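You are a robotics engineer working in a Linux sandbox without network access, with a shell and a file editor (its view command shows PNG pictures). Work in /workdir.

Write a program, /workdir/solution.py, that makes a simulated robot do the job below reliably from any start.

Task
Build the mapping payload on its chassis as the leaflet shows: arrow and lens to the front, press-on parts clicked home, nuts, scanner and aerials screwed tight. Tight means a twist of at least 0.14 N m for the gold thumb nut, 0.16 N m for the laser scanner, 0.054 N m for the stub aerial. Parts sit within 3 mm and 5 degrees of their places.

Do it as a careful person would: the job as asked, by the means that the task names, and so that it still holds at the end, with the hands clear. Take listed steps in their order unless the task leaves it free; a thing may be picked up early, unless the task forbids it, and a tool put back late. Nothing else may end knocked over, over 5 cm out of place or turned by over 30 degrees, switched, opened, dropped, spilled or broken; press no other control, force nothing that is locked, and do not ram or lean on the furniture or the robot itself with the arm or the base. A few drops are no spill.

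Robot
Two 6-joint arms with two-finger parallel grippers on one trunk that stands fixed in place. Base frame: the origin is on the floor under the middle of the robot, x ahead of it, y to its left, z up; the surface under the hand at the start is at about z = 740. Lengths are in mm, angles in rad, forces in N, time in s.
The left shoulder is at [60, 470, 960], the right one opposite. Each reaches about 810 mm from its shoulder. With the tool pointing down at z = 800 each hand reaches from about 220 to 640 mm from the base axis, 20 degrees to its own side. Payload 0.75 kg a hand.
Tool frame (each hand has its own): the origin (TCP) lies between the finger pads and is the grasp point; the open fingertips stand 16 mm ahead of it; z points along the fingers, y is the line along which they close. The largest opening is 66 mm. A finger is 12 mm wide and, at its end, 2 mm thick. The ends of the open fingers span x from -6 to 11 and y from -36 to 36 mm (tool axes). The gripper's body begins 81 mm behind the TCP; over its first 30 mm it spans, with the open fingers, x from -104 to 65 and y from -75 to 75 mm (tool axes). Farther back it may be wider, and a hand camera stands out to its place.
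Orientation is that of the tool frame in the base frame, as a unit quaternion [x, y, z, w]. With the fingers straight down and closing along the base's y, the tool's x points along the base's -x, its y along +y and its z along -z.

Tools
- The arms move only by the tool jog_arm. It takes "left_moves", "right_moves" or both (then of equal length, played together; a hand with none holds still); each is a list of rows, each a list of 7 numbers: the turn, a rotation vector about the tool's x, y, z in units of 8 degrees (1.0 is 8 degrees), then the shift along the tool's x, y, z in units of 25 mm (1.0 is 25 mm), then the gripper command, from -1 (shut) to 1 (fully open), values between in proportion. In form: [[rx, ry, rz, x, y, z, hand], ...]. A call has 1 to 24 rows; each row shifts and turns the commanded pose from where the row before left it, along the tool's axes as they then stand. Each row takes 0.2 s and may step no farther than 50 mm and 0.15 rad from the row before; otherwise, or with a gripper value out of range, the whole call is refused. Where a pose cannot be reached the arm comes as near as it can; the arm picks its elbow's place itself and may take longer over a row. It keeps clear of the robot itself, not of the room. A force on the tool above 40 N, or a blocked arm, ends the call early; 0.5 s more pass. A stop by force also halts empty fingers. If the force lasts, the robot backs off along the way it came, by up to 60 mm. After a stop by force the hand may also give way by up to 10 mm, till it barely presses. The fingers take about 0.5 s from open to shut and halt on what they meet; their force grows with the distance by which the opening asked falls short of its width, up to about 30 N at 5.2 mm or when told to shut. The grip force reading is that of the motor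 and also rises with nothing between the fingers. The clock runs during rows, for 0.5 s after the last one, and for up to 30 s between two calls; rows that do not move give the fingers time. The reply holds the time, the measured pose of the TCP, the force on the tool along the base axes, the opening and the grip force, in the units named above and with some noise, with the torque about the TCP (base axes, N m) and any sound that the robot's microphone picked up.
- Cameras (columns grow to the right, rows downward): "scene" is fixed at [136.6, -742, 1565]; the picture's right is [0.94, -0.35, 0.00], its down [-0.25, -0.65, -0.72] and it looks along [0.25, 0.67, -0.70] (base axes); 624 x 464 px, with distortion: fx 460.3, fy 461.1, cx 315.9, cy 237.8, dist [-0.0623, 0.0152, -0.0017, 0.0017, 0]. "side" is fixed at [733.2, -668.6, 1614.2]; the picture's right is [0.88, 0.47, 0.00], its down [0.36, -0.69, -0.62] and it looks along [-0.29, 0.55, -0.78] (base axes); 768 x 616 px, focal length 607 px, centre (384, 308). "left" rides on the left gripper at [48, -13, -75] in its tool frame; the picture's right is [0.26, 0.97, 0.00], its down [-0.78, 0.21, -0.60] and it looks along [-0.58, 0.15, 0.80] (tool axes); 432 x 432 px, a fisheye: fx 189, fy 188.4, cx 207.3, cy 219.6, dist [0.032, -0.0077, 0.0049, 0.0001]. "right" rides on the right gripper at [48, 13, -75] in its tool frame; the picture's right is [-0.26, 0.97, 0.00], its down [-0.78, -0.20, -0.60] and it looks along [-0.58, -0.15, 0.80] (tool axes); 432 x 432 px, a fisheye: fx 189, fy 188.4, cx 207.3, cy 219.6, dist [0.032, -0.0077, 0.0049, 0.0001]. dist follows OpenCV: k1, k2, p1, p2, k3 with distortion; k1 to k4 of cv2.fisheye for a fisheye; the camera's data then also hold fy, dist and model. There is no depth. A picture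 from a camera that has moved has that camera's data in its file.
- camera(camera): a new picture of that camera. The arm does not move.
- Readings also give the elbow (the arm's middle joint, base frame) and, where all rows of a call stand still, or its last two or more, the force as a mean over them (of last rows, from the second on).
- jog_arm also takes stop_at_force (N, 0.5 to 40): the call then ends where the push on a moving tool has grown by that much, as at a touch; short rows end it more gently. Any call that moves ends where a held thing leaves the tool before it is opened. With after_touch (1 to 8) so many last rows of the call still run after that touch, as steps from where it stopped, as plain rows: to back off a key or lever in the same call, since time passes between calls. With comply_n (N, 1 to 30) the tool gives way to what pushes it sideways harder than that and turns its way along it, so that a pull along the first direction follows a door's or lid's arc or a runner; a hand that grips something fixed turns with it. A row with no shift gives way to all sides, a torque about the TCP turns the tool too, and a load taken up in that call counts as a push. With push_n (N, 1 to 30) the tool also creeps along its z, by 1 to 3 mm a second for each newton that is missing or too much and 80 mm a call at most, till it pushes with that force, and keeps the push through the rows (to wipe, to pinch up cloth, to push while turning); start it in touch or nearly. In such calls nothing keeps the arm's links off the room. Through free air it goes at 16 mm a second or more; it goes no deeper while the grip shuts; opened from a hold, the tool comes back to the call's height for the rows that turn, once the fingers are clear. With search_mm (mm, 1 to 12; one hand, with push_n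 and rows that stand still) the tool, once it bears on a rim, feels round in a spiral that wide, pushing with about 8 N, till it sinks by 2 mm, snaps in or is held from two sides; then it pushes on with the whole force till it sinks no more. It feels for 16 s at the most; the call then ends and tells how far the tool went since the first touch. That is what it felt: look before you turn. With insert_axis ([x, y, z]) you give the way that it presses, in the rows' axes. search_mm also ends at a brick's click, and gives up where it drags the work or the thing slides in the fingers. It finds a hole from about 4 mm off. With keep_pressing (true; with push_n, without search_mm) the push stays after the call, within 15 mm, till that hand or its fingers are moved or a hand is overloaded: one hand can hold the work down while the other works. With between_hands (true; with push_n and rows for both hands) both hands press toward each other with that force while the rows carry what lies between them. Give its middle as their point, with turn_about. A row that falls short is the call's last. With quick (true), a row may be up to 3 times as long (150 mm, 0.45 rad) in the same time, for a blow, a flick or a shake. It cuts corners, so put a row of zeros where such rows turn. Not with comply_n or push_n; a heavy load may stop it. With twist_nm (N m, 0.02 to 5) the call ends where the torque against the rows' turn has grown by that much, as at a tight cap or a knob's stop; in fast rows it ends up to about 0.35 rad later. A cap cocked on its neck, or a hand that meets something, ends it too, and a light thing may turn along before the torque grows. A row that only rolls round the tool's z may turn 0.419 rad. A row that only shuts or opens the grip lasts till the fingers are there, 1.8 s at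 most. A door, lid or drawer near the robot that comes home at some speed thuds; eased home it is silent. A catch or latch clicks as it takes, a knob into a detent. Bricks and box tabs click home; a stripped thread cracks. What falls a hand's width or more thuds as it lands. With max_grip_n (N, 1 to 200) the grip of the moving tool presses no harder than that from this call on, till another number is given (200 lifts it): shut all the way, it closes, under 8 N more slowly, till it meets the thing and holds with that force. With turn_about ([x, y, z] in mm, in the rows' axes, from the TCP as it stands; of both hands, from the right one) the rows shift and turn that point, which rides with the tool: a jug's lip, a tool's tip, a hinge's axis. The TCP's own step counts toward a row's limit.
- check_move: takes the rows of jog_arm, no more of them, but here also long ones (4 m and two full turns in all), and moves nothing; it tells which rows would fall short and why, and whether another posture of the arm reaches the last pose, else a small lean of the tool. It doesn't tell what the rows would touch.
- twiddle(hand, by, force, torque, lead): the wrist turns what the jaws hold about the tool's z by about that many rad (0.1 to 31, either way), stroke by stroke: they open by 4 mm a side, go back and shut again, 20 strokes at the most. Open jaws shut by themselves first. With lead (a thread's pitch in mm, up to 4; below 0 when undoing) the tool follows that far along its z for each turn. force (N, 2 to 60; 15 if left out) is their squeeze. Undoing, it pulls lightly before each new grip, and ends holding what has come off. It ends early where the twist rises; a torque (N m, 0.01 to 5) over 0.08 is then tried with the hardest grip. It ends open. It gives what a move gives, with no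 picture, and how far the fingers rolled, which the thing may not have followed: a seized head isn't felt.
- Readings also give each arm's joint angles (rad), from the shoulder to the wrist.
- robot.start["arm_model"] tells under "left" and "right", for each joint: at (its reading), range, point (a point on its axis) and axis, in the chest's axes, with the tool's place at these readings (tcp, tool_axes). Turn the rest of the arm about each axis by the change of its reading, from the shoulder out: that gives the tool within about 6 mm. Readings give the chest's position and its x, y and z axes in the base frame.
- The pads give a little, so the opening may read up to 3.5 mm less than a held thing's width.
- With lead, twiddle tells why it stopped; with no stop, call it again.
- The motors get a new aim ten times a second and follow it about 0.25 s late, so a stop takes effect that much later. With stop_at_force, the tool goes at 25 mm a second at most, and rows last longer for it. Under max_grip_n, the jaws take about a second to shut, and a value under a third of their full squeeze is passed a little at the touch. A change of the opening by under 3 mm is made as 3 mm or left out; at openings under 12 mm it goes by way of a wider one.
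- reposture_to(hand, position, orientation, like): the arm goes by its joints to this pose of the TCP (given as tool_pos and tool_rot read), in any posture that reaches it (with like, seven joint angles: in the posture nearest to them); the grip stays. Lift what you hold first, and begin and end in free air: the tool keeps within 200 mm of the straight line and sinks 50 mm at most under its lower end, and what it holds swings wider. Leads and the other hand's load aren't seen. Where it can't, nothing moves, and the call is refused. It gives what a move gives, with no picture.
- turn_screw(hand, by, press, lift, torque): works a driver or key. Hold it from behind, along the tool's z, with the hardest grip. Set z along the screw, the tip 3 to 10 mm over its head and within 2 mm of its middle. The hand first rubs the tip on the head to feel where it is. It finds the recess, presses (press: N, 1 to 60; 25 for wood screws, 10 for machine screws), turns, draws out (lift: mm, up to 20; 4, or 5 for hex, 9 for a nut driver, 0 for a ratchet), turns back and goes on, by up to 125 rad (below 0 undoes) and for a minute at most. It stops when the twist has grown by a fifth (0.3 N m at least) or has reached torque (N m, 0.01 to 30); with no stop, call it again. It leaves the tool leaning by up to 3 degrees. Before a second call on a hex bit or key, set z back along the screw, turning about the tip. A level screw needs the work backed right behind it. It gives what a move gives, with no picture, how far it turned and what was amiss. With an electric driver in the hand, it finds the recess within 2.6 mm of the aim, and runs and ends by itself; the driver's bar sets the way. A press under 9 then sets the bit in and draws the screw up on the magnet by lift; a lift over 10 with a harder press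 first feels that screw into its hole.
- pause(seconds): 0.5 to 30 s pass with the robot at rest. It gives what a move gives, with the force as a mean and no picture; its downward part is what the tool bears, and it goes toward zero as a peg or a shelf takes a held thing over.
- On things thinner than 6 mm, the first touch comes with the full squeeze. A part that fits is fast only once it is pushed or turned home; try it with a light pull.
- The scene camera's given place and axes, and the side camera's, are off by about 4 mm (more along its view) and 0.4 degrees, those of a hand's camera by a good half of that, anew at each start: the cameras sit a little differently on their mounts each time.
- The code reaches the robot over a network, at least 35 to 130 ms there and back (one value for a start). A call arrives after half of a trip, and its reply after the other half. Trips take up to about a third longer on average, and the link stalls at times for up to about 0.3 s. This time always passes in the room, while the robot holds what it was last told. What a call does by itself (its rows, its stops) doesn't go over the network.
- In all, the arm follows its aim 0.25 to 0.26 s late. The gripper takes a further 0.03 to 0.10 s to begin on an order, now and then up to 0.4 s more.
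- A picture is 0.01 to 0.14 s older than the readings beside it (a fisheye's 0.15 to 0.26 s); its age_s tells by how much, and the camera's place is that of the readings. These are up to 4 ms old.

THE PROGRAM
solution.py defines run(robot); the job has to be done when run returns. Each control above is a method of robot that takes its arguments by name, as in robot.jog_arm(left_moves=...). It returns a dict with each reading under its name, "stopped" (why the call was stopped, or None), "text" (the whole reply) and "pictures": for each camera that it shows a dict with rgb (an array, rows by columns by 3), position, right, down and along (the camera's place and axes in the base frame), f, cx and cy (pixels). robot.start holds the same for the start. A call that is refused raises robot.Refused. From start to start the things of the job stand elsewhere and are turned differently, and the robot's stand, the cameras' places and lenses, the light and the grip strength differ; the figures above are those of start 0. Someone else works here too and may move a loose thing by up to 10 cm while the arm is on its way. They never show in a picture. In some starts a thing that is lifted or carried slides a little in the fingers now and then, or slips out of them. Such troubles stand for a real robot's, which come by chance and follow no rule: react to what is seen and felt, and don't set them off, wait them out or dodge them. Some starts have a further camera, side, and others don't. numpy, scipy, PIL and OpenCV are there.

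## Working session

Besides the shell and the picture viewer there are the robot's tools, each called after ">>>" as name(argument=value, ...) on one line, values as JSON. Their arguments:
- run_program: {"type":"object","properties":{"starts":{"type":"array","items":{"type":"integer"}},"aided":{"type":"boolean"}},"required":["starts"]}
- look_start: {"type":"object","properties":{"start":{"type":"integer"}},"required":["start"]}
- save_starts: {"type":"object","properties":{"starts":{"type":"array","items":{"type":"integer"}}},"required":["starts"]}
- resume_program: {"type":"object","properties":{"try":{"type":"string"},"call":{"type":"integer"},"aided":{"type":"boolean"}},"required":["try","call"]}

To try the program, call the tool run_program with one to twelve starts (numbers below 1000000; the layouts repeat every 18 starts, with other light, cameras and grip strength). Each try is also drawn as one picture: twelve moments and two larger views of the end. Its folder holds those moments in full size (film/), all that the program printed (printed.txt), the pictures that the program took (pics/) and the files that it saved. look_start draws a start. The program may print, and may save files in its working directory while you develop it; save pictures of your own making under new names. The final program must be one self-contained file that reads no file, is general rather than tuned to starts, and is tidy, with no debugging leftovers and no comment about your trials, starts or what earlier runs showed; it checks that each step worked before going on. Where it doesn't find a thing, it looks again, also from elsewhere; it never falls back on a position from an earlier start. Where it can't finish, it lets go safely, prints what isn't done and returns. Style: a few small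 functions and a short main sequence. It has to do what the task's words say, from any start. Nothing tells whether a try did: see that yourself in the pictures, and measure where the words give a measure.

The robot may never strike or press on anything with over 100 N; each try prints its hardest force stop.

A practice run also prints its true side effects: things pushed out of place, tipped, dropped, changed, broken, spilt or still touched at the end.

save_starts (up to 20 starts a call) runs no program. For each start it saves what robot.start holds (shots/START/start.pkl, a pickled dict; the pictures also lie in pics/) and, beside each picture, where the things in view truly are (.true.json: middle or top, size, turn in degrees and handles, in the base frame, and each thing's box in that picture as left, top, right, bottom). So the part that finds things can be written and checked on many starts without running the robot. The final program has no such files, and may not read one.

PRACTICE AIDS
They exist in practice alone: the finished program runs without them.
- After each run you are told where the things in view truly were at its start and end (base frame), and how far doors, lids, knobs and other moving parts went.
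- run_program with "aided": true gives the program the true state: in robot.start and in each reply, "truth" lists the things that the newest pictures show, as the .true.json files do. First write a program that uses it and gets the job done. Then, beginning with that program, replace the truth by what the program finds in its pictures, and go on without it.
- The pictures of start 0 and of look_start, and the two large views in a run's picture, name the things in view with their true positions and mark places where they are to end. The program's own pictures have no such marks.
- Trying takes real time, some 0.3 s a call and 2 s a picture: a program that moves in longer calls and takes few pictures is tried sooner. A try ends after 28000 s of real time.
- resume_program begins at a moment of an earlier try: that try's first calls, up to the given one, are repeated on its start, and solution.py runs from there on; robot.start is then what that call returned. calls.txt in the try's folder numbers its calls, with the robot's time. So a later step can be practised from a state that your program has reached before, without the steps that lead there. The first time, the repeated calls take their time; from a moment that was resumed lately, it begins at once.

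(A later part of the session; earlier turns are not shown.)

```bash
cd /workdir && ls && wc -l src/* && cat build.py && cat e9.py && cat plall.sh && cat svall.sh
```

```text
a1.py
a2.py
a3.py
an0.py
base0.py
build.py
dev.py
dims
dims_mount_left.npy
dims_mount_right.npy
e1.py
e10.py
e2.py
e3.py
e4.py
e5.py
e6.py
e7.py
e8.py
e9.py
ed.py
fitall.py
fv.py
g1.py
g2.py
g3.py
g4.py
g5.py
g6.py
g7.py
geo.py
handm.py
harness.py
jl.py
k1.pkl
k1.py
k2.py
lagplot.py
leaf.py
leaf2.py
lg.py
nt.sh
p1.py
pics
pl.py
plall.sh
plot.py
pm.py
pv.py
q.py
q2.py
q3.py
rep.py
runs
shots
show.py
show1.py
solution.py
src
src_029
src_033
st.py
start0
sv.py
sv2.py
sv3.py
sv4.py
svall.sh
t1.py
t10.py
t11.py
t12.py
t13.py
t2.py
t3.py
t4.py
t5.py
t6.py
t7.py
t8.py
t9.py
v
   203 src/a_geometry.py
   157 src/b_parts.py
   195 src/c_camera.py
   168 src/d_arm.py
   284 src/e_world.py
   260 src/f_find.py
   302 src/g_plan.py
   206 src/h_skills.py
   260 src/i_handle.py
    87 src/j_screw.py
   153 src/k_job.py
  2275 total
"""python3 build.py [exp-file]: writes solution.py from src (and the dev harness when an experiment is named)."""
import glob,sys
parts=sorted(glob.glob('/workdir/src/[a-y]_*.py'))
text='\n\n'.join(open(f).read().strip('\n')+'\n' for f in parts)
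if len(sys.argv)>1:
    text="import os\nos.environ['OMP_NUM_THREADS']=os.environ['OPENBLAS_NUM_THREADS']='1'\n"+text+'\n\n'+open('/workdir/harness.py').read()+'\n\n'+open(sys.argv[1]).read()
    for a in sys.argv[2:]: text+='\n'+a+'\n'
compile(text,'solution.py','exec'); open('/workdir/solution.py','w').write(text); print(len(text.splitlines()),'lines')
def experiment(rb):
    if rb.start['clock']>0:
        w,ex=load(rb,CK); first=ex['step']; exec(PRE)
    else:
        w=World(rb); rb.world=w; get_bearings(w); first=0
        for x in w.things: note(w,'stock',x.kind,'LOST' if x.lost else '',x.centre,truly(w,x))
        make_room(w)
    done=[]
    for i in (STEPS or range(first,len(JOB))):
        save(w,'step%d'%i,step=i)
        if not build(w,JOB[i]): print('FAILED at',i,JOB[i].kind); break
    save(w,'end',step=i+1); recover(w)
    for h in w.hands: park(w,h)
    print('setbacks',[(x.kind,x.setbacks) for x in w.things if x.setbacks],'clicks',w.clicks,'cpu %.0f'%time.process_time())
CK=None; STEPS=None; PRE=''
#!/bin/bash
echo 032_start18 032_start19 029_start2 032_start21 032_start22 032_start41 032_start24 032_start25 029_start8 029_start9 032_start46 029_start11 032_start30 029_start13 032_start32 032_start33 029_start16 032_start35 | xargs -P2 -n3 python3 pl.py 2>&1 | sort -k1.2n
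#!/bin/bash
ls -d runs/032_* runs/029_* | sed 's#runs/##' | xargs -P2 -n4 python3 sv2.py 2>&1 | sort -k2.2n
```

```bash
cd /workdir && cat src/k_job.py && cat harness.py
```

```text
# ----------------------------------------------------------------------------
# The job: each part, what it goes on, its seat there, and how far above the seat it meets the rim
# ----------------------------------------------------------------------------

Step = collections.namedtuple("Step", "kind base seat rim")
JOB = (
    [Step("damper", "chassis", shift(x, y, PLATE_Z), 6) for x, y in DAMPER_PINS]
    + [Step("deck", "chassis", shift(z=PLATE_Z + 17), 5.8),
       Step("board", "deck", shift(z=3.3), 4.6),
       Step("heat sink", "board", shift(z=9.5), 6.7),
       Step("fan", "heat sink", shift(z=14), 4),
       Step("camera", "deck", shift(0, -78, 3.3), 4.5),
       Step("motion sensor", "deck", shift(0, 79, 3.3), 4.5),
       Step("bridge", "deck", shift(z=3.3), 58.6)]
    + [Step("nut", "bridge", shift(0, y, 46), 13) for y in DECK_STUDS]
    + [Step("scanner", "bridge", shift(z=46), 7.5),
       Step("drive", "chassis", shift(-54, 0, PLATE_Z), 11.7)]
    + [Step("marker", "chassis", shift(x, y, PLATE_Z + height), 6) for x, y, height in POSTS]
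    + [Step("aerial", "chassis", shift(x, y, PLATE_Z + 3.7), 7.3) for x, y in AERIAL_STUDS])


def misfit(fitting):
    """How far the released part is seen to be off its seat at the worst, sideways and upward."""
    thing, seat = fitting.thing, fitting.base.pose @ fitting.seat
    points = thing.shape.points * ([1, 1, 1] if SYMMETRY.get(thing.kind, 360) else [0, 0, 1])
    misses = carry(thing.pose, points) - carry(seat, points)
    note(fitting.world, "misfit", norm(misses[:, :2]).max(), misses[:, 2].max(), truly(fitting.world, thing))
    return norm(misses[:, :2]).max(), misses[:, 2].max()


def press(fitting):
    """Presses a part that is in its opening home, lets go, and sees to it that it sits."""
    world, thing, hand = fitting.world, fitting.thing, fitting.hand
    clicking, rolling = thing.kind in CLICKING, thing.kind == "marker"
    force_home(world, hand, thing.pose[:3, 3], 24 if rolling else 15 * clicking, 1)
    if rolling and not fitting.snapped:
        raise Setback(f"the {thing.kind} does not click")
    let_go(world, hand)
    seen = fitting.look()
    across, up = misfit(fitting)
    if not (clicking and fitting.snapped) and (seen < 0.25 or across > 4.5 or (up > 6 and not clicking)):
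        raise Setback(f"the {thing.kind} is not on its seat")
    if clicking and not fitting.snapped:
        push_on(world, thing, 33, 1)
    for part in reversed([part for part in world.built if part.kind in CLICKING]):
        if world.clicks < 0:
            push_on(world, part, 24, 0)
    if clicking and not fitting.snapped:
        raise Setback(f"the {thing.kind} is not yet home")


def in_opening(thing, seat, rim):
    """Whether a part already stands in its opening, the right way round."""
    misses = np.array([difference(seat @ variant, thing.pose) for variant in variants(thing.kind)])
    return norm(misses[0, :2]) < 3.5 and -3 < misses[0, 2] < min(rim, 9) and norm(misses[:, 3:]).min() < 0.2


def install(world, thing, step):
    base = next(part for part in world.things if part.kind == step.base)
    locate(world, thing)
    goal = (Turning if step.kind in THREADS else Station)(world, thing, base.pose @ step.seat, 8).check()
    placed = step.kind not in LOOSE_FITS and in_opening(thing, goal.pose, step.rim)
    hold = goal.hold(*lowest(goal.cost)) if placed else bring(world, thing, goal)
    if placed:
        grasp(world, thing, hold, 8)
    fitting = Fitting(world, thing, base, step.seat @ inverse(goal.pose) @ hold.part, step.rim)
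    if not placed:
        thing.turns = 0.0
        fitting.enter()
    if step.kind in THREADS:
        screw(fitting, hold)
    else:
        press(fitting)
    world.attach(thing, base, fitting.seat, spread(0.5, 0.6, 0.4, 0.4))
    world.built.append(thing)
    fitting.look()


def recover(world):
    """Frees both hands: what they hold goes back on the table."""
    for hand in world.hands:
        for _ in range(3):
            with contextlib.suppress(Setback):
                if not hand.load and hand.opening == 0 and hand.gap > 1.5:
                    hand.grip(hand.gap + 12, max_grip_n=200)
                if not parked(hand):
                    glide(hand, shift(z=np.clip(950 - hand.pose[2, 3], 0, 70)) @ hand.pose, free=False)
                if hand.load:
                    look(world, hand, hand.load)
                    put_aside(world, hand)
                break


def seat_on_chassis(kind):
    step = next(step for step in JOB if step.kind == kind)
    return step.seat if step.base == "chassis" else seat_on_chassis(step.base) @ step.seat


def hemmed_in(world, thing):
    """Whether a low part lies behind the chassis, where the hands will not get at it past the payload."""
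    x, y, z = carry(inverse(world.chassis.pose), thing.centre)
    return not thing.lost and thing.kind in GRIPS and thing.kind != "damper" and x > 70 and abs(y) < 150 and z < 20


def make_room(world):
    """Brings the parts that would get hemmed in to open spots of the table."""
    for thing in world.things * 2:
        try:
            if hemmed_in(world, thing):
                locate(world, thing)
                leg = plan(world, thing, Station(world, thing, world.chassis.pose @ seat_on_chassis(thing.kind), 8), direct=False)
                note(world, "PLAN room", thing.kind, leg.cost, leg.take.hand.side, (leg.take.part @ leg.take.grip.pose)[:3, 2], leg.put.part[:3, 3])
                if np.isfinite(leg.cost):
                    take(world, thing, leg.take)
                    set_down(world, thing, leg.put)
        except Setback as setback:
            note(world, "SETBACK", setback)
            thing.setbacks += 1
            recover(world)


def build(world, step):
    """Builds one part in, with several tries; tells whether that worked."""
    seat = (next(part for part in world.things if part.kind == step.base).pose @ step.seat)[:3, 3]
    for hand in world.hands:
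        hand.clicks = 0
    for _ in range(8):
        loose = [part for part in world.things if part.kind == step.kind and part not in world.built]
        thing = min(loose, key=lambda part: norm(part.centre - seat) + 200 * (part.setbacks // 3))
        try:
            install(world, thing, step)
            return True
        except Setback as setback:
            note(world, "SETBACK", setback)
            thing.setbacks += 1
            recover(world)
    return False


def run(robot):
    world, left = World(robot), list(JOB)
    try:
        get_bearings(world)
        make_room(world)
        while left and build(world, left[0]):
            left.pop(0)
    except Setback as setback:
        print(f"Stopped: {setback}.")
    recover(world)
    for hand in world.hands:
        with contextlib.suppress(Setback):
            park(world, hand)
    print("Not built in: " + ", ".join(step.kind for step in left) + "." if left else "The payload is built.")
# ---- development harness (logging, checkpoints, truth) ----
import pickle,time,io,traceback
np.set_printoptions(precision=2,suppress=True,linewidth=200)
NAMES={'marker ball':'marker','sensor deck':'deck','red heat sink':'heat sink','orange motion sensor':'motion sensor','blue bridge':'bridge','blue damper':'damper','computer board':'board','small fan':'fan','white camera':'camera','gold thumb nut':'nut','laser scanner':'scanner','red data drive':'drive','stub aerial':'aerial'}
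def truth_pose(t):
    k=NAMES[t['name']]; sh=SHAPES[k]; R=turn('z',t['yaw']+90)
    if t['tilt']>80 and k in LYING: R=turn('z',t['yaw']+{'damper':180,'drive':270,'camera':180}[k])@LYING[k]; R[:3,3]=0
    T=shift(*t['centre'])@R@shift(*-sh.centre)
    if k not in('deck','aerial'): T[2,3]=740+(LYING[k][2,3] if t['tilt']>80 and k in LYING else 0)
    return k,T
def listed(t): return t['things'] if isinstance(t,dict) else (t or [])
class Logged:
    def __init__(s,robot,n=0):
        s.robot=robot; s.start=robot.start; s.Refused=robot.Refused; s.n=n; s.f=open('log.pkl','wb'); s.world=None; s.truth=listed(robot.start.get('truth')); s.clock=0
    def put(s,**k): pickle.dump(dict(n=s.n,**k),s.f); s.f.flush()
    def __getattr__(s,name):
        if name.startswith('_'): raise AttributeError(name)
        def call(**k):
            r=getattr(s.robot,name)(**k); s.n+=1; s.clock=r.get('clock',s.clock)
            if r.get('truth'): s.truth=listed(r['truth'])
            if r.get('heard') or r.get('stopped'): open('notes.txt','a').write('%d %.0fs ** %s %s\n'%(s.n,s.clock,r.get('heard'),(r.get('stopped') or '')[:150]))
            s.put(what=name,args=k,reply={a:b for a,b in r.items() if a!='pictures' or name=='camera'},aims={h.side:h.aim.copy() for h in s.world.hands} if s.world else None)
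            return r
        return call
_fit=World.fit
def _logfit(w,pic,thing,*a,**k):
    before=(thing or pic.hand).pose.copy(); cam0=w.camera_pose(pic.hand); w.surprise=-1; q=_fit(w,pic,thing,*a,**k)
    if isinstance(w.robot,Logged) and k.get('learn',True):
        w.robot.put(what='fit',shot=getattr(pic,'shot',None),side=pic.hand.side,kind=thing.kind if thing else 'fingers',q=q,surprise=w.surprise,before=before,cam0=cam0,after=(thing or pic.hand).pose.copy(),cam=w.camera_pose(pic.hand),
            tool=pic.hand.pose.copy(),gap=pic.hand.gap,things=[(t.kind,t.pose.copy()) for t in w.things if not t.lost],index=[t for t in w.things if not t.lost].index(thing) if thing else -1)
    return q
World.fit=_logfit
_shoot=World.shoot
def _logshoot(w,hand):
    p=_shoot(w,hand); p.shot=w.robot.n; return p
World.shoot=_logshoot
DEG=np.array([1,1,1,57.3,57.3,57.3])
def truly(w,x):
    c=[t for t in getattr(w.robot,'truth',[]) if NAMES.get(t['name'])==x.kind]
    if not c: return ''
    t=min(c,key=lambda t:norm(np.array(t['centre'])-x.centre)); T=truth_pose(t)[1]
    return 'TRUE %s d%s yaw %.0f(%.0f) tilt %.0f(%.0f) foot %.0f'%(np.int32(t['centre']),np.int32((x.centre-t['centre']).round()),t['yaw'],wrapped(np.degrees(difference(T,x.pose)[5]),SYMMETRY.get(x.kind,360) or 360),t['tilt'],np.degrees(np.arccos(x.pose[2,2].clip(-1,1))),t['foot_top_z'][0])
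def note(w,*a):
    if not isinstance(w.robot,Logged): return
    t=' '.join(('%.2f'%x if isinstance(x,float) else str(x)) for x in a); w.robot.put(what='note',text=t)
    with open('notes.txt','a') as f: f.write('%d %.0fs %s\n'%(w.robot.n,w.robot.clock,t))
class _P(pickle.Pickler):
    def persistent_id(s,o):
        if isinstance(o,Logged): return ('robot',)
        if isinstance(o,Shape):
            for k,v in SHAPES.items():
                if v is o: return ('shape',k)
        if isinstance(o,type) and o.__name__ in('World','Hand','Thing','Shape','Solid','Grip','Hold','Leg'): return ('class',o.__name__)
def save(w,name,**extra):
    with open('ck_%s.pkl'%name,'wb') as f: _P(f).dump((w.robot.n,w,extra))
    note(w,'CHECKPOINT',name,'call',w.robot.n)
def load(rb,path):
    class U(pickle.Unpickler):
        def persistent_load(s,p): return rb if p[0]=='robot' else SHAPES[p[1]] if p[0]=='shape' else globals()[p[1]]
    n,w,extra=U(open(path,'rb')).load()
    if isinstance(rb,Logged): rb.n=n; rb.world=w
    return w,extra
def run(robot):
    rb=Logged(robot)
    try: experiment(rb)
    except Exception: print(traceback.format_exc()[-700:])
```

```bash
cd /workdir && (time python3 sv2.py 033_start3) 2>&1 | tail -30; cat pl.py; cat sv2.py
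```

```text
3 L3 35s leaf [799  36]-3; mark !![-259 -202    0]0

real	0m37.172s
user	0m36.442s
sys	0m0.587s
"""offline planning through the whole job on surveyed worlds: pl.py run..."""
from sv2 import *
def lean(T): return np.degrees(np.arccos(-T[2,2]))
def stocked(run):
    f='v/w_%s.pkl'%run
    if not os.path.exists(f):
        w,pics=surveyed(run); take_stock(w,pics); w.robot=None
        class P(pickle.Pickler):
            def persistent_id(s,o):
                if isinstance(o,R): return ('robot',)
                if isinstance(o,Shape): return ('shape','nut')
                if isinstance(o,type) and o.__name__ in('World','Hand','Thing'): return ('class',o.__name__)
        with open(f,'wb') as g: P(g).dump((0,w,{}))
    return load(R(),f)[0]
if __name__=='__main__':
  for run in sys.argv[1:]:
    w=stocked(run); t0=time.time(); out=[]
    for st in JOB:
        base=next(p for p in w.things if p.kind==st.base); seat=base.pose@st.seat
        x=min([p for p in w.things if p.kind==st.kind and p not in w.built],key=lambda p:norm(p.centre-seat[:3,3]))
        g=(Turning if st.kind in THREADS else Station)(w,x,seat,8).check(); txt=''
        for _ in range(5):
            leg=plan(w,x,g); txt+='%s%.0f>%.0f '%(leg.take.hand.side[0],lean(leg.take.part@leg.take.grip.pose),lean(leg.put.part@leg.put.grip.pose))
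            if _==0: cost=leg.cost
            if leg.last or not np.isfinite(leg.cost): break
            x.place=leg.put.part
        if cost>float(os.environ.get('C',8.5)): out.append('%s(%.0f,%.0f) %s=%.0f'%(st.kind[:4],*x.pose[:2,3],txt if np.isfinite(cost) else '',cost))
        x.place=seat; w.built.append(x)
    print('L%d'%(int(run.split('start')[1])%18),'%.0fs'%(time.time()-t0),'; '.join(out),flush=True)
from dev import *
from t3 import truth_of
from sv import ortho, raw_pose
class R: pass
def surveyed(run):
    run=sorted(glob.glob('/workdir/runs/%s'%run))[0]; log=readlog(run); cams={r['n']:r['reply']['pictures'] for r in log if r['what']=='camera'}
    if os.path.exists(run+'/ck_survey.pkl'):
        w,ex=load(R(),run+'/ck_survey.pkl'); lst=ex['pics']
    else:
        w,ex=load(R(),run+'/ck_step0.pkl'); n0=pickle.load(open(run+'/log.pkl','rb')) and [r['n'] for r in log if r['what']=='note' and 'CHECKPOINT step0' in r['text']][0]
        w.things=[w.chassis]; w.doubt=w.doubt[:54,:54].copy(); w.table=None; lst=[]
        for h in w.hands:
            for n in [n for n in cams if n<=n0 and h.side in cams[n]][-7:]:
                j=solve(h.side,Picture(cams[n][h.side]).pose@inverse(MOUNT[h.side]))
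                lst.append((h.side,[(j,66) if x is h else (x.joints_for(PARKING[x.side]),66) for x in w.hands],n))
    pics=[]
    for side,moment,n in lst:
        h=[h for h in w.hands if h.side==side][0]; p=Picture(cams[n][side]); p.hand=h; p.moment=moment; p.shot=n; j=moment[w.hands.index(h)][0]
        p.tool=tool_pose(side,j+h.error(j)-h.errors[STRAY]); p.pose=p.tool@nudged(MOUNT[side],h.errors[CAMERA]); pics.append(p)
        with w.recalled(p): p.balance(w.scene(h))
    return w,pics
MARK={11:[(324,-157),(634,-204)],13:[(623,-80),(370,-558)],16:[(281,-182),(399,-30)],17:[(418,-33),(308,-368)],0:[(316,-276),(369,-225)],1:[(297,-103),(626,-228)],2:[(330,-86),(318,-495)],3:[(462,-185),(477,45)],4:[(360,-155),(288,-203)],6:[(476,-443),(601,-79)],7:[(264,-170),(336,-352)],12:[(662,-156),(645,-76)],14:[(443,-230),(437,-186)],15:[(572,-120),(576,-409)],5:[(568,29),(564,-318)],10:[(698,-331),(610,-390)],8:[(600,20),(276,-32)],9:[(384,32),(303,-114)]}
def judge(w,truth):
    out=[]
    for x in w.things:
        c=[T for k,T in truth if k==x.kind]; sh=x.shape; bad='LOST' if x.lost else ''
        if c:
            T=min(c,key=lambda T:norm(carry(T,sh.centre)-x.centre)); d=x.centre-carry(T,sh.centre); yaw=wrapped(np.degrees(difference(T,x.pose)[5]),SYMMETRY.get(x.kind,360) or (360 if x.kind=='damper' else 1))
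            if norm(d)>14 or abs(wrapped(yaw,180))>12: bad+='!!%s%.0f'%(d.round().astype(int),yaw)
        if x.kind=='leaflet': bad+=str(x.pose[:2,3].round().astype(int))+'%.0f'%heading(x.pose[:3,0])
        if bad: out.append(x.kind[:4]+' '+bad)
    return '; '.join(out)
def drawn(w,pics):
    im,_=ortho(w,pics,step=1.8); px=lambda P:np.c_[(680-P[:,1])/1.8,(880-P[:,0])/1.8].astype(np.int32)
    for x in w.known:
        h=cv2.convexHull(px(carry(x.pose,x.shape.points))); cv2.polylines(im,[h],True,(0,0,255)); cv2.putText(im,x.kind[:3],tuple(int(v) for v in h[0,0]),0,.35,(255,0,0))
    return im
if __name__=='__main__':
  for run in sys.argv[1:]:
    w,pics=surveyed(run); t0=time.time(); s=int(run.split('start')[1]); truth=[truth_pose(t) for t in truth_of(s%18)]
    truth+=[('rack',w.chassis.pose@shift(17,-273)),('cradle',w.chassis.pose@shift(97,283)),('aerial',w.chassis.pose@shift(17,-349,8))]
    truth+=[('marker',shift(*m,740)) for m in MARK[s%18]]
    take_stock(w,pics)
    print(s,'L%d'%(s%18),'%.0fs'%(time.time()-t0),judge(w,truth),flush=True); cv2.imwrite('v/s%s.png'%s,drawn(w,pics))
```

```bash
cd /workdir && cat src/g_plan.py src/h_skills.py
```

```text
# ----------------------------------------------------------------------------
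# Planning: which arm takes a part, by which grip, and by way of which spots
# ----------------------------------------------------------------------------

Grip = collections.namedtuple("Grip", "pose width cost")
Hold = collections.namedtuple("Hold", "hand grip part stroke", defaults=[0])
Leg = collections.namedtuple("Leg", "cost take put last")
DOWN = turn("y", 180)
REGRIP = 3.0


def grips(spot, width, azimuths, floor=None, inset=4.5, most=55, cost=0.0):
    """Grips on a spot of a part, closing along y turned by each azimuth, leaning by up to most degrees.

    The fingertips go inset beyond the spot or, given a floor, down to that height on the part."""
    out = []
    for azimuth, lean in itertools.product(azimuths, range(-most, most + 1, 5)):
        sine, cosine = abs(np.sin(np.radians(lean))), np.cos(np.radians(lean))
        depth = inset if floor is None else (spot[2] - floor - 5 * sine) / cosine
        out.append(Grip(shift(*spot) @ turn("z", azimuth) @ turn("y", lean) @ DOWN @ shift(*(depth * UP - TIP)), width, cost))
    return out


ALONG_X, ALONG_Y, ALL_ROUND = (90, 270), (0, 180), range(0, 360, 10)
GRIPS = {
    "damper": [g._replace(cost=3.0 * (g.pose[2, 0] > -0.3)) for g in grips((0, 0, 8), 16, [0], inset=5.5, most=135)],
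    "deck": [g for y in (0, 15, -15, 30, -30) for g in grips((0, y, 2.5), 58, ALONG_X, floor=0.5, cost=abs(y) / 30)],
    "board": [g for y in (0, 18, -18, 25, -25) for g in grips((0, y, 4), 45, ALONG_X, floor=1.0, cost=abs(y) / 30)],
    "heat sink": grips((0, 0, 10), 42, ALONG_X + ALONG_Y, floor=4),
    "fan": grips((0, 0, 6), 40, [0], floor=1.5),
    "motion sensor": grips((0, 0, 13), 22, ALONG_X, floor=7) + grips((0, 0, 13), 20, ALONG_Y, floor=7),
    "camera": grips((0, 0, 20), 22, ALONG_Y, floor=13) + grips((-8.2, 0, 18), 40.4, ALONG_X, most=135, cost=0.3),
    "bridge": [g for y in (0, 15, -15, 30, -30) for g in grips((0, y, 44), 48, ALONG_X, inset=4, cost=abs(y) / 30)],
    "nut": grips((0, 0, 9), 20, [0], floor=4.5),
    "scanner": grips((0, 0, 45), 56, [0], inset=5),
    "marker": grips((0, 0, 12), 18, [0]),
    "drive": [g for z in (28, 35) for g in grips((-1.5, 0, z), 34, ALONG_Y, inset=4, most=135)] + grips((0, 0, 35), 12, ALONG_X),
    "aerial": [g for z, width in ((32, 13.5), (48, 10), (58, 9.4), (68, 8.8)) for g in grips((0, 0, z), width, [0], most=60, cost=(z - 32) / 14)],
}


def rough_grips(thing):
    """Grips from any side that are good enough to bring a part to a better spot."""
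    if thing.kind == "deck":
        return [g for y in DECK_STUDS for azimuth in ALL_ROUND
                for g in grips((0, y, 28), 4.6, [azimuth], inset=12, cost=3 * np.sin(np.radians(azimuth)) ** 2)]
    if thing.kind == "bridge" and thing.pose[2, 2] > 0.9:
        return grips((0, 0, 50), 9.4, ALL_ROUND, floor=46.5)
    out, azimuths = [], np.array(ALL_ROUND) + heading(thing.pose[:3, np.abs(thing.pose[2, :3]).argmin()])
    outlines = np.array([carry(turn("z", -azimuth) @ thing.pose, thing.shape.points) for azimuth in azimuths])
    widths = np.ptp(outlines[..., 1], axis=1)
    askew = widths - np.min([np.roll(widths, k) for k in range(-4, 5)], axis=0)
    for azimuth, low, high, excess in zip(azimuths, outlines.min(1), outlines.max(1), askew):
        floors = {low[2] + 1.5: 0, high[2] - 7: 0.4, high[2] - 5: 1.5}
        for floor, offset in itertools.product(floors, (0, 0.2, -0.2)) if high[1] - low[1] < 57 else ():
            spot = np.r_[(low + high)[:2] / 2, floor + 3] + [offset * (high[0] - low[0]), 0, 0]
            out += grips(carry(turn("z", azimuth), spot), high[1] - low[1], [azimuth], floor, cost=3 * abs(offset) + floors[floor] + excess / 4)
    return [grip._replace(pose=inverse(thing.pose) @ grip.pose) for grip in out]


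def variants(kind):
    period = SYMMETRY.get(kind, 360) or 15
    return np.array([turn("z", angle) for angle in range(0, 360, period)])


class Field:
    """A shape's distances on a grid, to look many points up at once."""

    def __init__(self, shape, step):
        self.low, self.step = (shape.low - 12).astype(np.float32), step
        xs, ys, zs = (np.arange(a, b + 12, step) for a, b in zip(self.low, shape.high))
        plane = np.stack(np.meshgrid(0, ys, zs, indexing="ij"), -1).reshape(-1, 3)
        self.values = np.array([shape.distance(plane + [x, 0, 0]).reshape(len(ys), -1) for x in xs], np.float32)

    def __call__(self, points):
        cells = ((points - self.low) / self.step + 0.5).astype(np.int16).clip(0, np.array(self.values.shape, np.int16) - 1)
        return self.values[cells[..., 0], cells[..., 1], cells[..., 2]]


@functools.lru_cache(None)
def hand_fields():
    solids = hand_shape("right", 0).solids
    return Field(Shape(solids[0:4:2]), 1.0), Field(Shape(solids[4:]), 3.0)


def room(side, tools, gaps, points):
    """How near the hand comes to any of the points, for each tool pose and opening."""
    finger, body = hand_fields()
    found = np.full(len(tools), 12.0)
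    for first in range(0, len(tools) * (len(points) > 0), 64):
        some = slice(first, first + 64)
        local = (points - tools[some, None, :3, 3]).astype(np.float32) @ tools[some, :3, :3].astype(np.float32)
        local[..., 1] *= 1 if side == "right" else -1
        found[some] = body(local).min(1) - 3
        local[..., 1] = np.abs(local[..., 1]) - gaps[some, None] / 2
        found[some] = np.minimum(found[some], finger(local).min(1))
    return found


def corners(side, tools, gaps):
    """The corners of a hand for each tool pose and opening, and which of them are on the fingers."""
    shut, ajar = hand_shape(side, 0).points, hand_shape(side, 1).points
    return (shut + gaps[:, None, None] * (ajar - shut)) @ tools[:, :3, :3].swapaxes(1, 2) + tools[:, None, :3, 3], shut[:, 2] > -60


def above_table(side, tools, gaps):
    """How far the fingertips stay above the table, and the rest of the hand off the table and the robot's body."""
    points, fingers = corners(side, tools, gaps)
    x, _, z = np.moveaxis(points, -1, 0)
    off_body = np.maximum(x - 195, z - 850 - 300 * (np.abs(tools[:, 1, 3:]) > 330))
    return z[:, fingers].min(1) - TABLE_Z, np.minimum(np.where(fingers, np.inf, z - TABLE_Z), off_body + 3).min(1)


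def headroom(side, tools, gaps, relief):
    """How far the corners of a hand stay above the broad faces of a relief."""
    points, fingers = corners(side, tools, gaps)
    return (points[..., 2] - relief(points) - 3 * ~fingers).min(1)


def relief_of(world, near, but):
    """Looks up the tops of what stands about a spot, less 2 mm all round."""
    scene = [(thing.shape, thing.pose) for thing in world.known if thing is not but and not thing.holder]
    tops = from_above(scene, near + lattice(200, 161))[0].reshape(161, 161)
    tops = np.pad(cv2.erode(np.where(tops > TABLE_Z, tops, 0), np.ones((3, 3))), 1)
    return lambda points: tops[tuple(np.moveaxis(((points - near)[..., :2] / 2.5 + 81.5).astype(int).clip(0, 162), -1, 0))]


def obstacles(world, near, but, reach=230):
    """Points on all that stands about a spot, the nearest closest together."""
    points = np.vstack([carry(t.pose, t.shape.skin) for t in world.known if t is not but and not t.holder])
    away = norm((points - near)[:, :2])
    points, away = points[away < reach], away[away < reach]
    cells = np.c_[away < 55, (points / np.where(away < 55, 2.0, 6.0)[:, None]).round()]
    return points[np.unique(cells, axis=0, return_index=True)[1]]


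def strain(hand, tools, caution):
    """The cost of tool poses to the arm: infinite out of reach, high when stretched or leaning far."""
    joints = solve(hand.side, tools) - hand.errors[OFFSETS]
    lean = np.arccos(np.clip(-tools[..., 2, 2], -1, 1))
    return np.where(leeway(joints) > 0, 0.6 * lean ** 2 + 1.2 * np.exp(-leeway(joints) / caution), np.inf)


def clear_of(some, points, slack, least):
    """Those of some grips that keep clear of points on the part itself."""
    poses, widths, _ = (np.array(column) for column in zip(*some))
    return list(itertools.compress(some, np.minimum(*(room(side, poses, widths + slack, points) for side in SHOULDER)) > least))


@functools.lru_cache(None)
def firm_grips(kind):
    return clear_of(GRIPS[kind], SHAPES[kind].skin, 6, 1)


class Station:
    """A pose of a part, with the cost of holding it there for each arm and grip; after setbacks, other grips get a chance."""

    caution = 0.15

    def __init__(self, world, thing, pose, slack=14, rough=None):
        self.world, self.thing, self.pose, self.checked = world, thing, pose, False
        self.grips = rough or firm_grips(thing.kind)
        self.parts = pose[None] if rough else pose @ variants(thing.kind)
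        poses, widths, costs = (np.array(column) for column in zip(*self.grips))
        self.tools = (self.parts[:, None] @ poses).reshape(-1, 4, 4)
        self.gaps = np.tile(np.minimum(widths + slack, 66), len(self.parts))
        self.each = np.full((2, len(self.tools)), np.inf)
        for each, hand in zip(self.each, world.hands):
            free = np.flatnonzero((self.tools[:, 2, 2] < -0.4) & (norm(self.tools[:, :3, 3] - HAND * self.tools[:, :3, 2] - SHOULDER[hand.side]) < 606))
            if len(free):
                tips, body = above_table(hand.side, self.tools[free], self.gaps[free])
                near = np.where((tips > 0.2) & (body > 3), np.exp(-(body.clip(3) - 3) / 5), np.inf)
                each[free] = strain(hand, self.tools[free], self.caution) + near + costs[free % len(costs)] / 2
        self.each += 0.5 * thing.setbacks * world.whims.random(self.each.shape)

    @property
    def cost(self):
        return self.each.reshape(2, len(self.parts), -1).min(1)

    def check(self):
        """Adds what it costs to come near other things."""
        middle = carry(self.pose, self.thing.shape.centre)
        points, relief = obstacles(self.world, middle, self.thing), relief_of(self.world, middle, self.thing)
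        for costs, hand in zip(self.each, self.world.hands):
            free = np.isfinite(costs)
            poses = hand.side, self.tools[free], self.gaps[free]
            left = np.minimum(room(*poses, points), headroom(*poses, relief))
            costs[free] += np.where(left > -1.2, 3 * np.exp(-left / 2.5) + 8 * (left < 0.4), np.inf)
        self.checked = True
        return self

    def hold(self, arm, grip):
        variant = self.each[arm].reshape(len(self.parts), -1)[:, grip].argmin()
        return Hold(self.world.hands[arm], self.grips[grip], self.parts[variant])


class Turning(Station):
    """The seat of a threaded part: a grip is the better there, the longer the clockwise stroke that it allows."""

    caution = 0.3

    def check(self):
        each = super().check().each.reshape(2, len(self.parts), -1)
        joints = np.array([solve(side, self.tools) for side in SHOULDER]).reshape(*each.shape, 6)
        steps = np.abs(joints - np.roll(joints, 1, axis=1))
        each += np.where(steps.max(-1) < 0.75, steps @ [8, 8, 4, 3, 3, 0], np.inf)
        strokes = np.arange(2, 17)
        worst = np.maximum.accumulate([np.roll(each, k, axis=1) for k in range(17)])[strokes]
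        totals = worst + 16 / strokes[:, None, None, None]
        self.each, self.strokes = totals.min(0).reshape(2, -1), 15 * strokes[totals.argmin(0)]
        return self

    def hold(self, arm, grip):
        variant = self.each[arm].reshape(len(self.parts), -1)[:, grip].argmin()
        return super().hold(arm, grip)._replace(stroke=self.strokes[arm, variant, grip])


def on_table(world, points, margin):
    low, high = world.table
    return ((points[..., :2] > np.add(low, margin)) & (points[..., :2] < np.subtract(high, margin))).all(-1)


def free_spots(world, thing):
    """A few open spots of the table: good for the left arm, for the right one, and for both."""
    spots = np.array(list(itertools.product(range(240, 601, 20), range(-440, 441, 20))), float)
    spots = spots[on_table(world, spots, 25 + thing.shape.radius / 2)]
    points = obstacles(world, np.zeros(3), thing, np.inf)
    tree = cKDTree(points[:, :2])
    size = np.sort(thing.shape.high - thing.shape.low)[1] / 2
    opening = np.minimum(tree.query(spots)[0] - size, 110)
    misses = [np.abs(norm(spots - shoulder[:2]) - 450) for shoulder in SHOULDER.values()]
    chosen = []
    for miss in (np.maximum(*misses), *misses):
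        score = np.where(opening > 18, opening - 0.7 * miss, -np.inf)
        for _ in range(3):
            for spot in chosen:
                score[norm(spots - spot) < 55] = -np.inf
            if np.isfinite(score.max()):
                chosen.append(spots[score.argmax()])
    return chosen, points


def rests(world, thing):
    """Poses on open spots of the table, where the part can be put down and taken anew."""
    spots, points = free_spots(world, thing)
    ways = [turn("z", yaw) for yaw in range(0, SYMMETRY.get(thing.kind, 360) or 1, 30)]
    if thing.pose[2, 2] < 0.7:
        lying = shift(*-thing.centre[:2], -carry(thing.pose, thing.shape.points)[:, 2].min()) @ thing.pose
        ways += [turn("z", yaw) @ lying for yaw in range(0, 360, 30)]
    poses = [shift(*spot, TABLE_Z) @ way for spot, way in itertools.product(spots, ways)]
    low, high = thing.shape.low - 14, thing.shape.high + 14
    return [pose for pose in poses for local in [carry(inverse(pose), points)]
            if not ((local > low) & (local < high)).all(1).any() and on_table(world, carry(pose, thing.shape.points), 12).all()]


def lowest(costs):
    return np.unravel_index(costs.argmin(), costs.shape)


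def onward(stations, goal):
    """For each station: the cost from there to the goal, with a further regrip at most, and the stations that this leans on."""
    costs = np.array([station.cost for station in stations])
    direct = (costs + goal.cost).min((1, 2))
    second = costs + direct[:, None, None] + REGRIP
    by_second = (costs + second.min(0)).reshape(len(costs), -1)
    helpers = second.argmin(0).ravel()[by_second.argmin(1)]
    leaning = [[station, stations[k]] if far < near else [station] for station, k, far, near in zip(stations, helpers, by_second.min(1), direct)]
    return np.minimum(direct, by_second.min(1)), leaning


def first_leg(start, puts, stations, goal, limit):
    """The cheapest way to take the part and put it on one of the stations, if it costs less than limit in all."""
    while True:
        costs, leaning = onward(stations, goal)
        totals = start.cost + np.array([put.cost for put in puts]) + costs[:, None, None] + REGRIP
        index, arm, grip = lowest(totals)
        unchecked = [station for station in [puts[index], *leaning[index]] if not station.checked]
        if totals.min() >= limit:
            return None
        if not unchecked:
            return Leg(totals.min(), start.hold(arm, grip), puts[index].hold(arm, grip), False)
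        unchecked[0].check()


def plan(world, thing, goal, direct=True):
    """The first leg of the cheapest way of a part to its seat; unless it may be direct, that leg ends on the table."""
    start = Station(world, thing, thing.pose).check()
    best = lowest(start.cost + goal.cost)
    leg = Leg((start.cost + goal.cost)[best] if direct else np.inf, start.hold(*best), goal.hold(*best), True)
    stations = [Station(world, thing, pose) for pose in rests(world, thing)] if leg.cost > REGRIP + goal.cost.min() + 0.5 else []
    if stations:
        leg = first_leg(start, stations, stations, goal, leg.cost) or leg
    rough = rough_grips(thing) if stations and start.cost.min() > 2.5 else []
    if rough:
        costs = Station(world, thing, thing.pose, 9, rough).check().cost.min(0)
        rough = [rough[k] for k in np.argsort(costs)[:12]]
        alike = [s for s in stations if s.pose[2, :3] @ thing.pose[2, :3] > 0.85]
        puts = [Station(world, thing, s.pose, 12, rough) for s in stations]
        for put, station in zip(puts, stations):
            put.each += 1.5 if station in alike else np.inf
        leg = first_leg(Station(world, thing, thing.pose, 9, rough).check(), puts, stations, goal, leg.cost) or leg
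    return leg
# ----------------------------------------------------------------------------
# Moving and looking
# ----------------------------------------------------------------------------

PARKING = {side: shift(300, 450 * np.sign(shoulder[1]), 960) @ DOWN for side, shoulder in SHOULDER.items()}


def height_map(world, margin):
    """Looks up the top of all that stands within margin of some points."""
    heights = np.full((240, 320), TABLE_Z if world.table else TABLE_Z + 100, np.float32)
    heights[:36] = 840

    def cells(points):
        return tuple(np.moveaxis(((points[..., :2] + [0, 800]) / 5).astype(int).clip(0, [239, 319]), -1, 0))

    for thing in world.things:
        if not thing.holder and not thing.lost:
            points = carry(thing.pose, thing.shape.skin)
            np.maximum.at(heights, cells(points), points[:, 2])
    heights = cv2.dilate(heights, cv2.getStructuringElement(cv2.MORPH_ELLIPSE, (2 * (margin // 5) + 1,) * 2))
    return lambda points: heights[cells(points)]


def route(world, hand, goal, margin=25):
    """Joints that take the tool up, over all that is in the way, and down to the goal."""
    ends = np.array([hand.true_joints, solve(hand.side, goal)])
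    count = int(max(norm(goal[:3, 3] - hand.pose[:3, 3]) / 15, np.abs(ends[1] - ends[0]).max() / 0.08)) + 2
    tools = np.array([tool_pose(hand.side, joints) for joints in np.linspace(*ends, count)])
    tools[:, :3, 3] = np.linspace(hand.pose[:3, 3], goal[:3, 3], count)
    skin = hand_shape(hand.side, round(max(hand.gap, hand.opening))).skin[::4]
    if hand.load:
        skin = np.vstack([skin, carry(hand.load.place, hand.load.shape.skin)])
    points = skin @ tools[:, :3, :3].swapaxes(1, 2) + tools[:, None, :3, 3]
    unseen = TABLE_Z + 55 * (norm(goal[:2, 3] - hand.pose[:2, 3]) > 50)
    needed = tools[:, 2, 3] + (height_map(world, margin)(points).clip(unseen) + margin - points[..., 2]).max(1).clip(0)
    tools[:, 2, 3] = np.minimum(np.maximum.accumulate(needed), np.maximum.accumulate(needed[::-1])[::-1])
    tools = np.concatenate([line(hand.pose, tools[0]), tools[1:-1], line(tools[-1], goal)])
    path = np.unwrap(solve(hand.side, tools), axis=0).clip(LOWEST - 0.12, HIGHEST + 0.04)
    return [joints - hand.error(joints) for joints in path]


def line(start, end, spacing=8):
    """Tool poses along the straight way between two."""
    step = difference(start, end)
    return np.array([nudged(start, k * step) for k in np.linspace(0, 1, int(norm(step[:3]) / spacing) + 2)])


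def travel(world, hand, goal):
    hand.anchor()
    hand.follow(route(world, hand, goal), 0.085)


def glide(hand, goal, rest=1, free=True):
    """Takes the tool straight to a pose, through free air or else into touch."""
    hand.follow([hand.joints_for(pose) for pose in line(hand.pose, goal)[1:]], 0.028, rest, None if free else 0.0)


def settle(hand, goal, point, slack, tries=3):
    """Comes down on a pose, anew if a point of the tool misses its place by more than slack (across, up)."""
    for left in range(tries - 1, -1, -1):
        glide(hand, goal)
        miss = carry(hand.pose, point) - carry(goal, point)
        if not left or (norm(miss[:2]) < slack[0] and abs(miss[2]) < slack[1]):
            return miss
        glide(hand, shift(z=8) @ goal, rest=0)


def viewpoint(world, hand, target, distance, swing=0, lean=0, roll=0):
    """A tool pose within reach from which the camera sees a point past the fingertips, or None.

    The angles count from the way the arm reaches out; the lean is changed as far as need be."""
    leans = np.arange(-30, 66, 5)
    behind = shift(*(distance * np.array([0.2, 0, -0.98]) - MOUNT[hand.side][:3, 3]))
    spot = shift(*target) @ turn("z", heading(target - SHOULDER[hand.side]) + swing)
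    tools = np.array([spot @ turn("y", -angle) @ DOWN @ turn("z", roll) @ behind for angle in leans])
    points = hand_shape(hand.side, 66).skin[::4] @ tools[:, :3, :3].swapaxes(1, 2) + tools[:, None, :3, 3]
    free = (points[..., 2] - height_map(world, 20)(points)).min(1) > 20
    if world.table:
        free &= on_table(world, points, -130).all(1)
    costs = np.where(free & (leeway(solve(hand.side, tools)) > 0.1), np.abs(leans - lean), np.inf)
    return tools[costs.argmin()] if np.isfinite(costs.min()) else None


def look(world, hand, *things):
    """Takes a picture and fits the things to it; tells how well each of them fits."""
    picture = world.shoot(hand)
    return [(world.fit_load if thing and thing.holder else world.fit)(picture, thing) for thing in things]


def picture_from(world, hand, pose):
    """Takes a picture from a tool pose, with empty fingers out of the way."""
    travel(world, hand, pose)
    if hand.opening < 50 and not hand.load:
        hand.grip(66)
    return world.shoot(hand)


def other(world, hand):
    return world.hands[hand is world.hands[0]]


def parked(hand):
    return norm(hand.pose[:3, 3] - PARKING[hand.side][:3, 3]) < 40


def park(world, hand):
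    if not parked(hand):
        travel(world, hand, PARKING[hand.side])


def overlook(hand, x, y, lean):
    """A tool pose high over the hand's own half of the table."""
    return shift(x, y * np.sign(SHOULDER[hand.side][1]), 975) @ turn("y", -lean) @ DOWN


def find_chassis(world, hand):
    """Looks for the chassis with a hand whose errors are not yet known."""
    for spot in [(440, 60, 15), (400, -20, 20), (440, 160, 20), (340, 60, 25)]:
        picture = picture_from(world, hand, overlook(hand, *spot))
        world.fit(picture, None)
        sight, shape = Sight(picture, world.scene(hand)[-2:]), SHAPES["chassis"]
        pose = sight.match(shape, shift(500, 0, TABLE_Z), lattice(240, 41)).pose
        pose = max((sight.match(shape, pose @ turn("z", yaw), lattice(16, 9)) for yaw in range(-9, 10, 3)), key=lambda find: find.score).pose
        unknown = world.chassis.lost
        if unknown:
            world.reset(world.chassis, shift(*pose[:3, 3]), spread(40, 0.2, 0.05, 0.15))
        if world.fit(picture, world.chassis, pose) >= 0.3:
            return
        world.chassis.lost = unknown
    raise Setback("the chassis is not to be seen")


def calibrate(world, hand):
    """Learns an arm's errors by looking at the chassis from all round."""
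    middle = carry(world.chassis.pose, [0, 60 * np.sign(SHOULDER[hand.side][1]), PLATE_Z])
    for view in [(240, 0, 15, 0), (230, 40, 25, 0), (220, 20, 25, 80), (230, -40, 35, 20), (220, -20, 15, -80), (220, 0, 25, -150)]:
        pose = viewpoint(world, hand, middle, *view)
        if pose is not None:
            travel(world, hand, pose)
            look(world, hand, None, world.chassis)


def survey(world, hand):
    """Pictures of the hand's half of the table."""
    pictures = []
    park(world, other(world, hand))
    for spot in [(480, 40, 30), (500, 250, 30), (500, 470, 25), (400, 480, 5), (380, 260, 10), (280, 60, 5), (290, 330, 0)]:
        pictures.append(picture_from(world, hand, overlook(hand, *spot)))
        world.fit(pictures[-1], world.chassis)
    return pictures


def get_bearings(world):
    """Learns the errors of both arms, and where everything lies."""
    pictures = []
    for hand in world.hands:
        park(world, other(world, hand))
        find_chassis(world, hand)
        calibrate(world, hand)
        pictures += survey(world, hand)
    take_stock(world, pictures)


def close_ups(world, point, distance, count=2):
    """Pictures of a point from several sides, by the arm that is better placed for them."""
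    offers = []
    for hand in world.hands:
        views = (viewpoint(world, hand, point, far * distance, swing, 15) for far in (1, 1.3, 1.7) for swing in (25, -25, 0))
        poses = list(itertools.islice((pose for pose in views if pose is not None), count))
        cost = abs(norm((point - SHOULDER[hand.side])[:2]) - 380) + 100 * parked(hand) - 500 * len(poses)
        offers.append((cost, hand, sorted(poses, key=lambda pose: norm(pose[:3, 3] - hand.pose[:3, 3]))))
    _, hand, poses = min(offers, key=lambda offer: offer[0])
    park(world, other(world, hand))
    return [picture_from(world, hand, pose) for pose in poses]


def inspect(world, thing):
    """Looks at a loose part from near by, to see just how it lies; tells whether it is still there."""
    pictures = close_ups(world, thing.centre, max(150, 2 * thing.shape.radius))
    thing.lost = True
    sights, spot = sights_of(world, pictures), under(ground_of(world, thing.centre, 60), thing.centre)
    ways = [shift(*-spot) @ thing.pose] + usual_ways(thing.kind) + attitudes(thing.kind)[1:] * (thing.setbacks > 0)
    find = judged(world, sights, thing, spot, ways) if sights else Find(0, None)
    if find.score > (0.62 if thing.kind == "marker" else SURE):
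        fitted(world, sights, thing, find.pose)
    note(world, "inspect", thing.kind, find.score, truly(world, thing))
    return not thing.lost


def search(world, thing):
    """Looks for a lost part round where it was last seen, and then all over the table."""
    last = np.r_[np.clip(thing.centre[:2], *world.table), TABLE_Z]
    for reach in (160, np.inf):
        pictures = close_ups(world, last, 250, 3) if reach < np.inf else [p for hand in world.hands for p in survey(world, hand)]
        sights, ways = sights_of(world, pictures), usual_ways(thing.kind) + attitudes(thing.kind)[1:]
        for find in candidates(world, sights, ground_of(world, last, reach), thing, ways, 1)[:2] if sights else ():
            note(world, "search", thing.kind, reach, find.score, find.pose[:3, 3])
            fitted(world, sights, thing, find.pose)
            if inspect(world, thing):
                return
    raise Setback(f"the {thing.kind} is nowhere to be seen")


def locate(world, thing):
    if thing.lost or not inspect(world, thing):
        search(world, thing)
```

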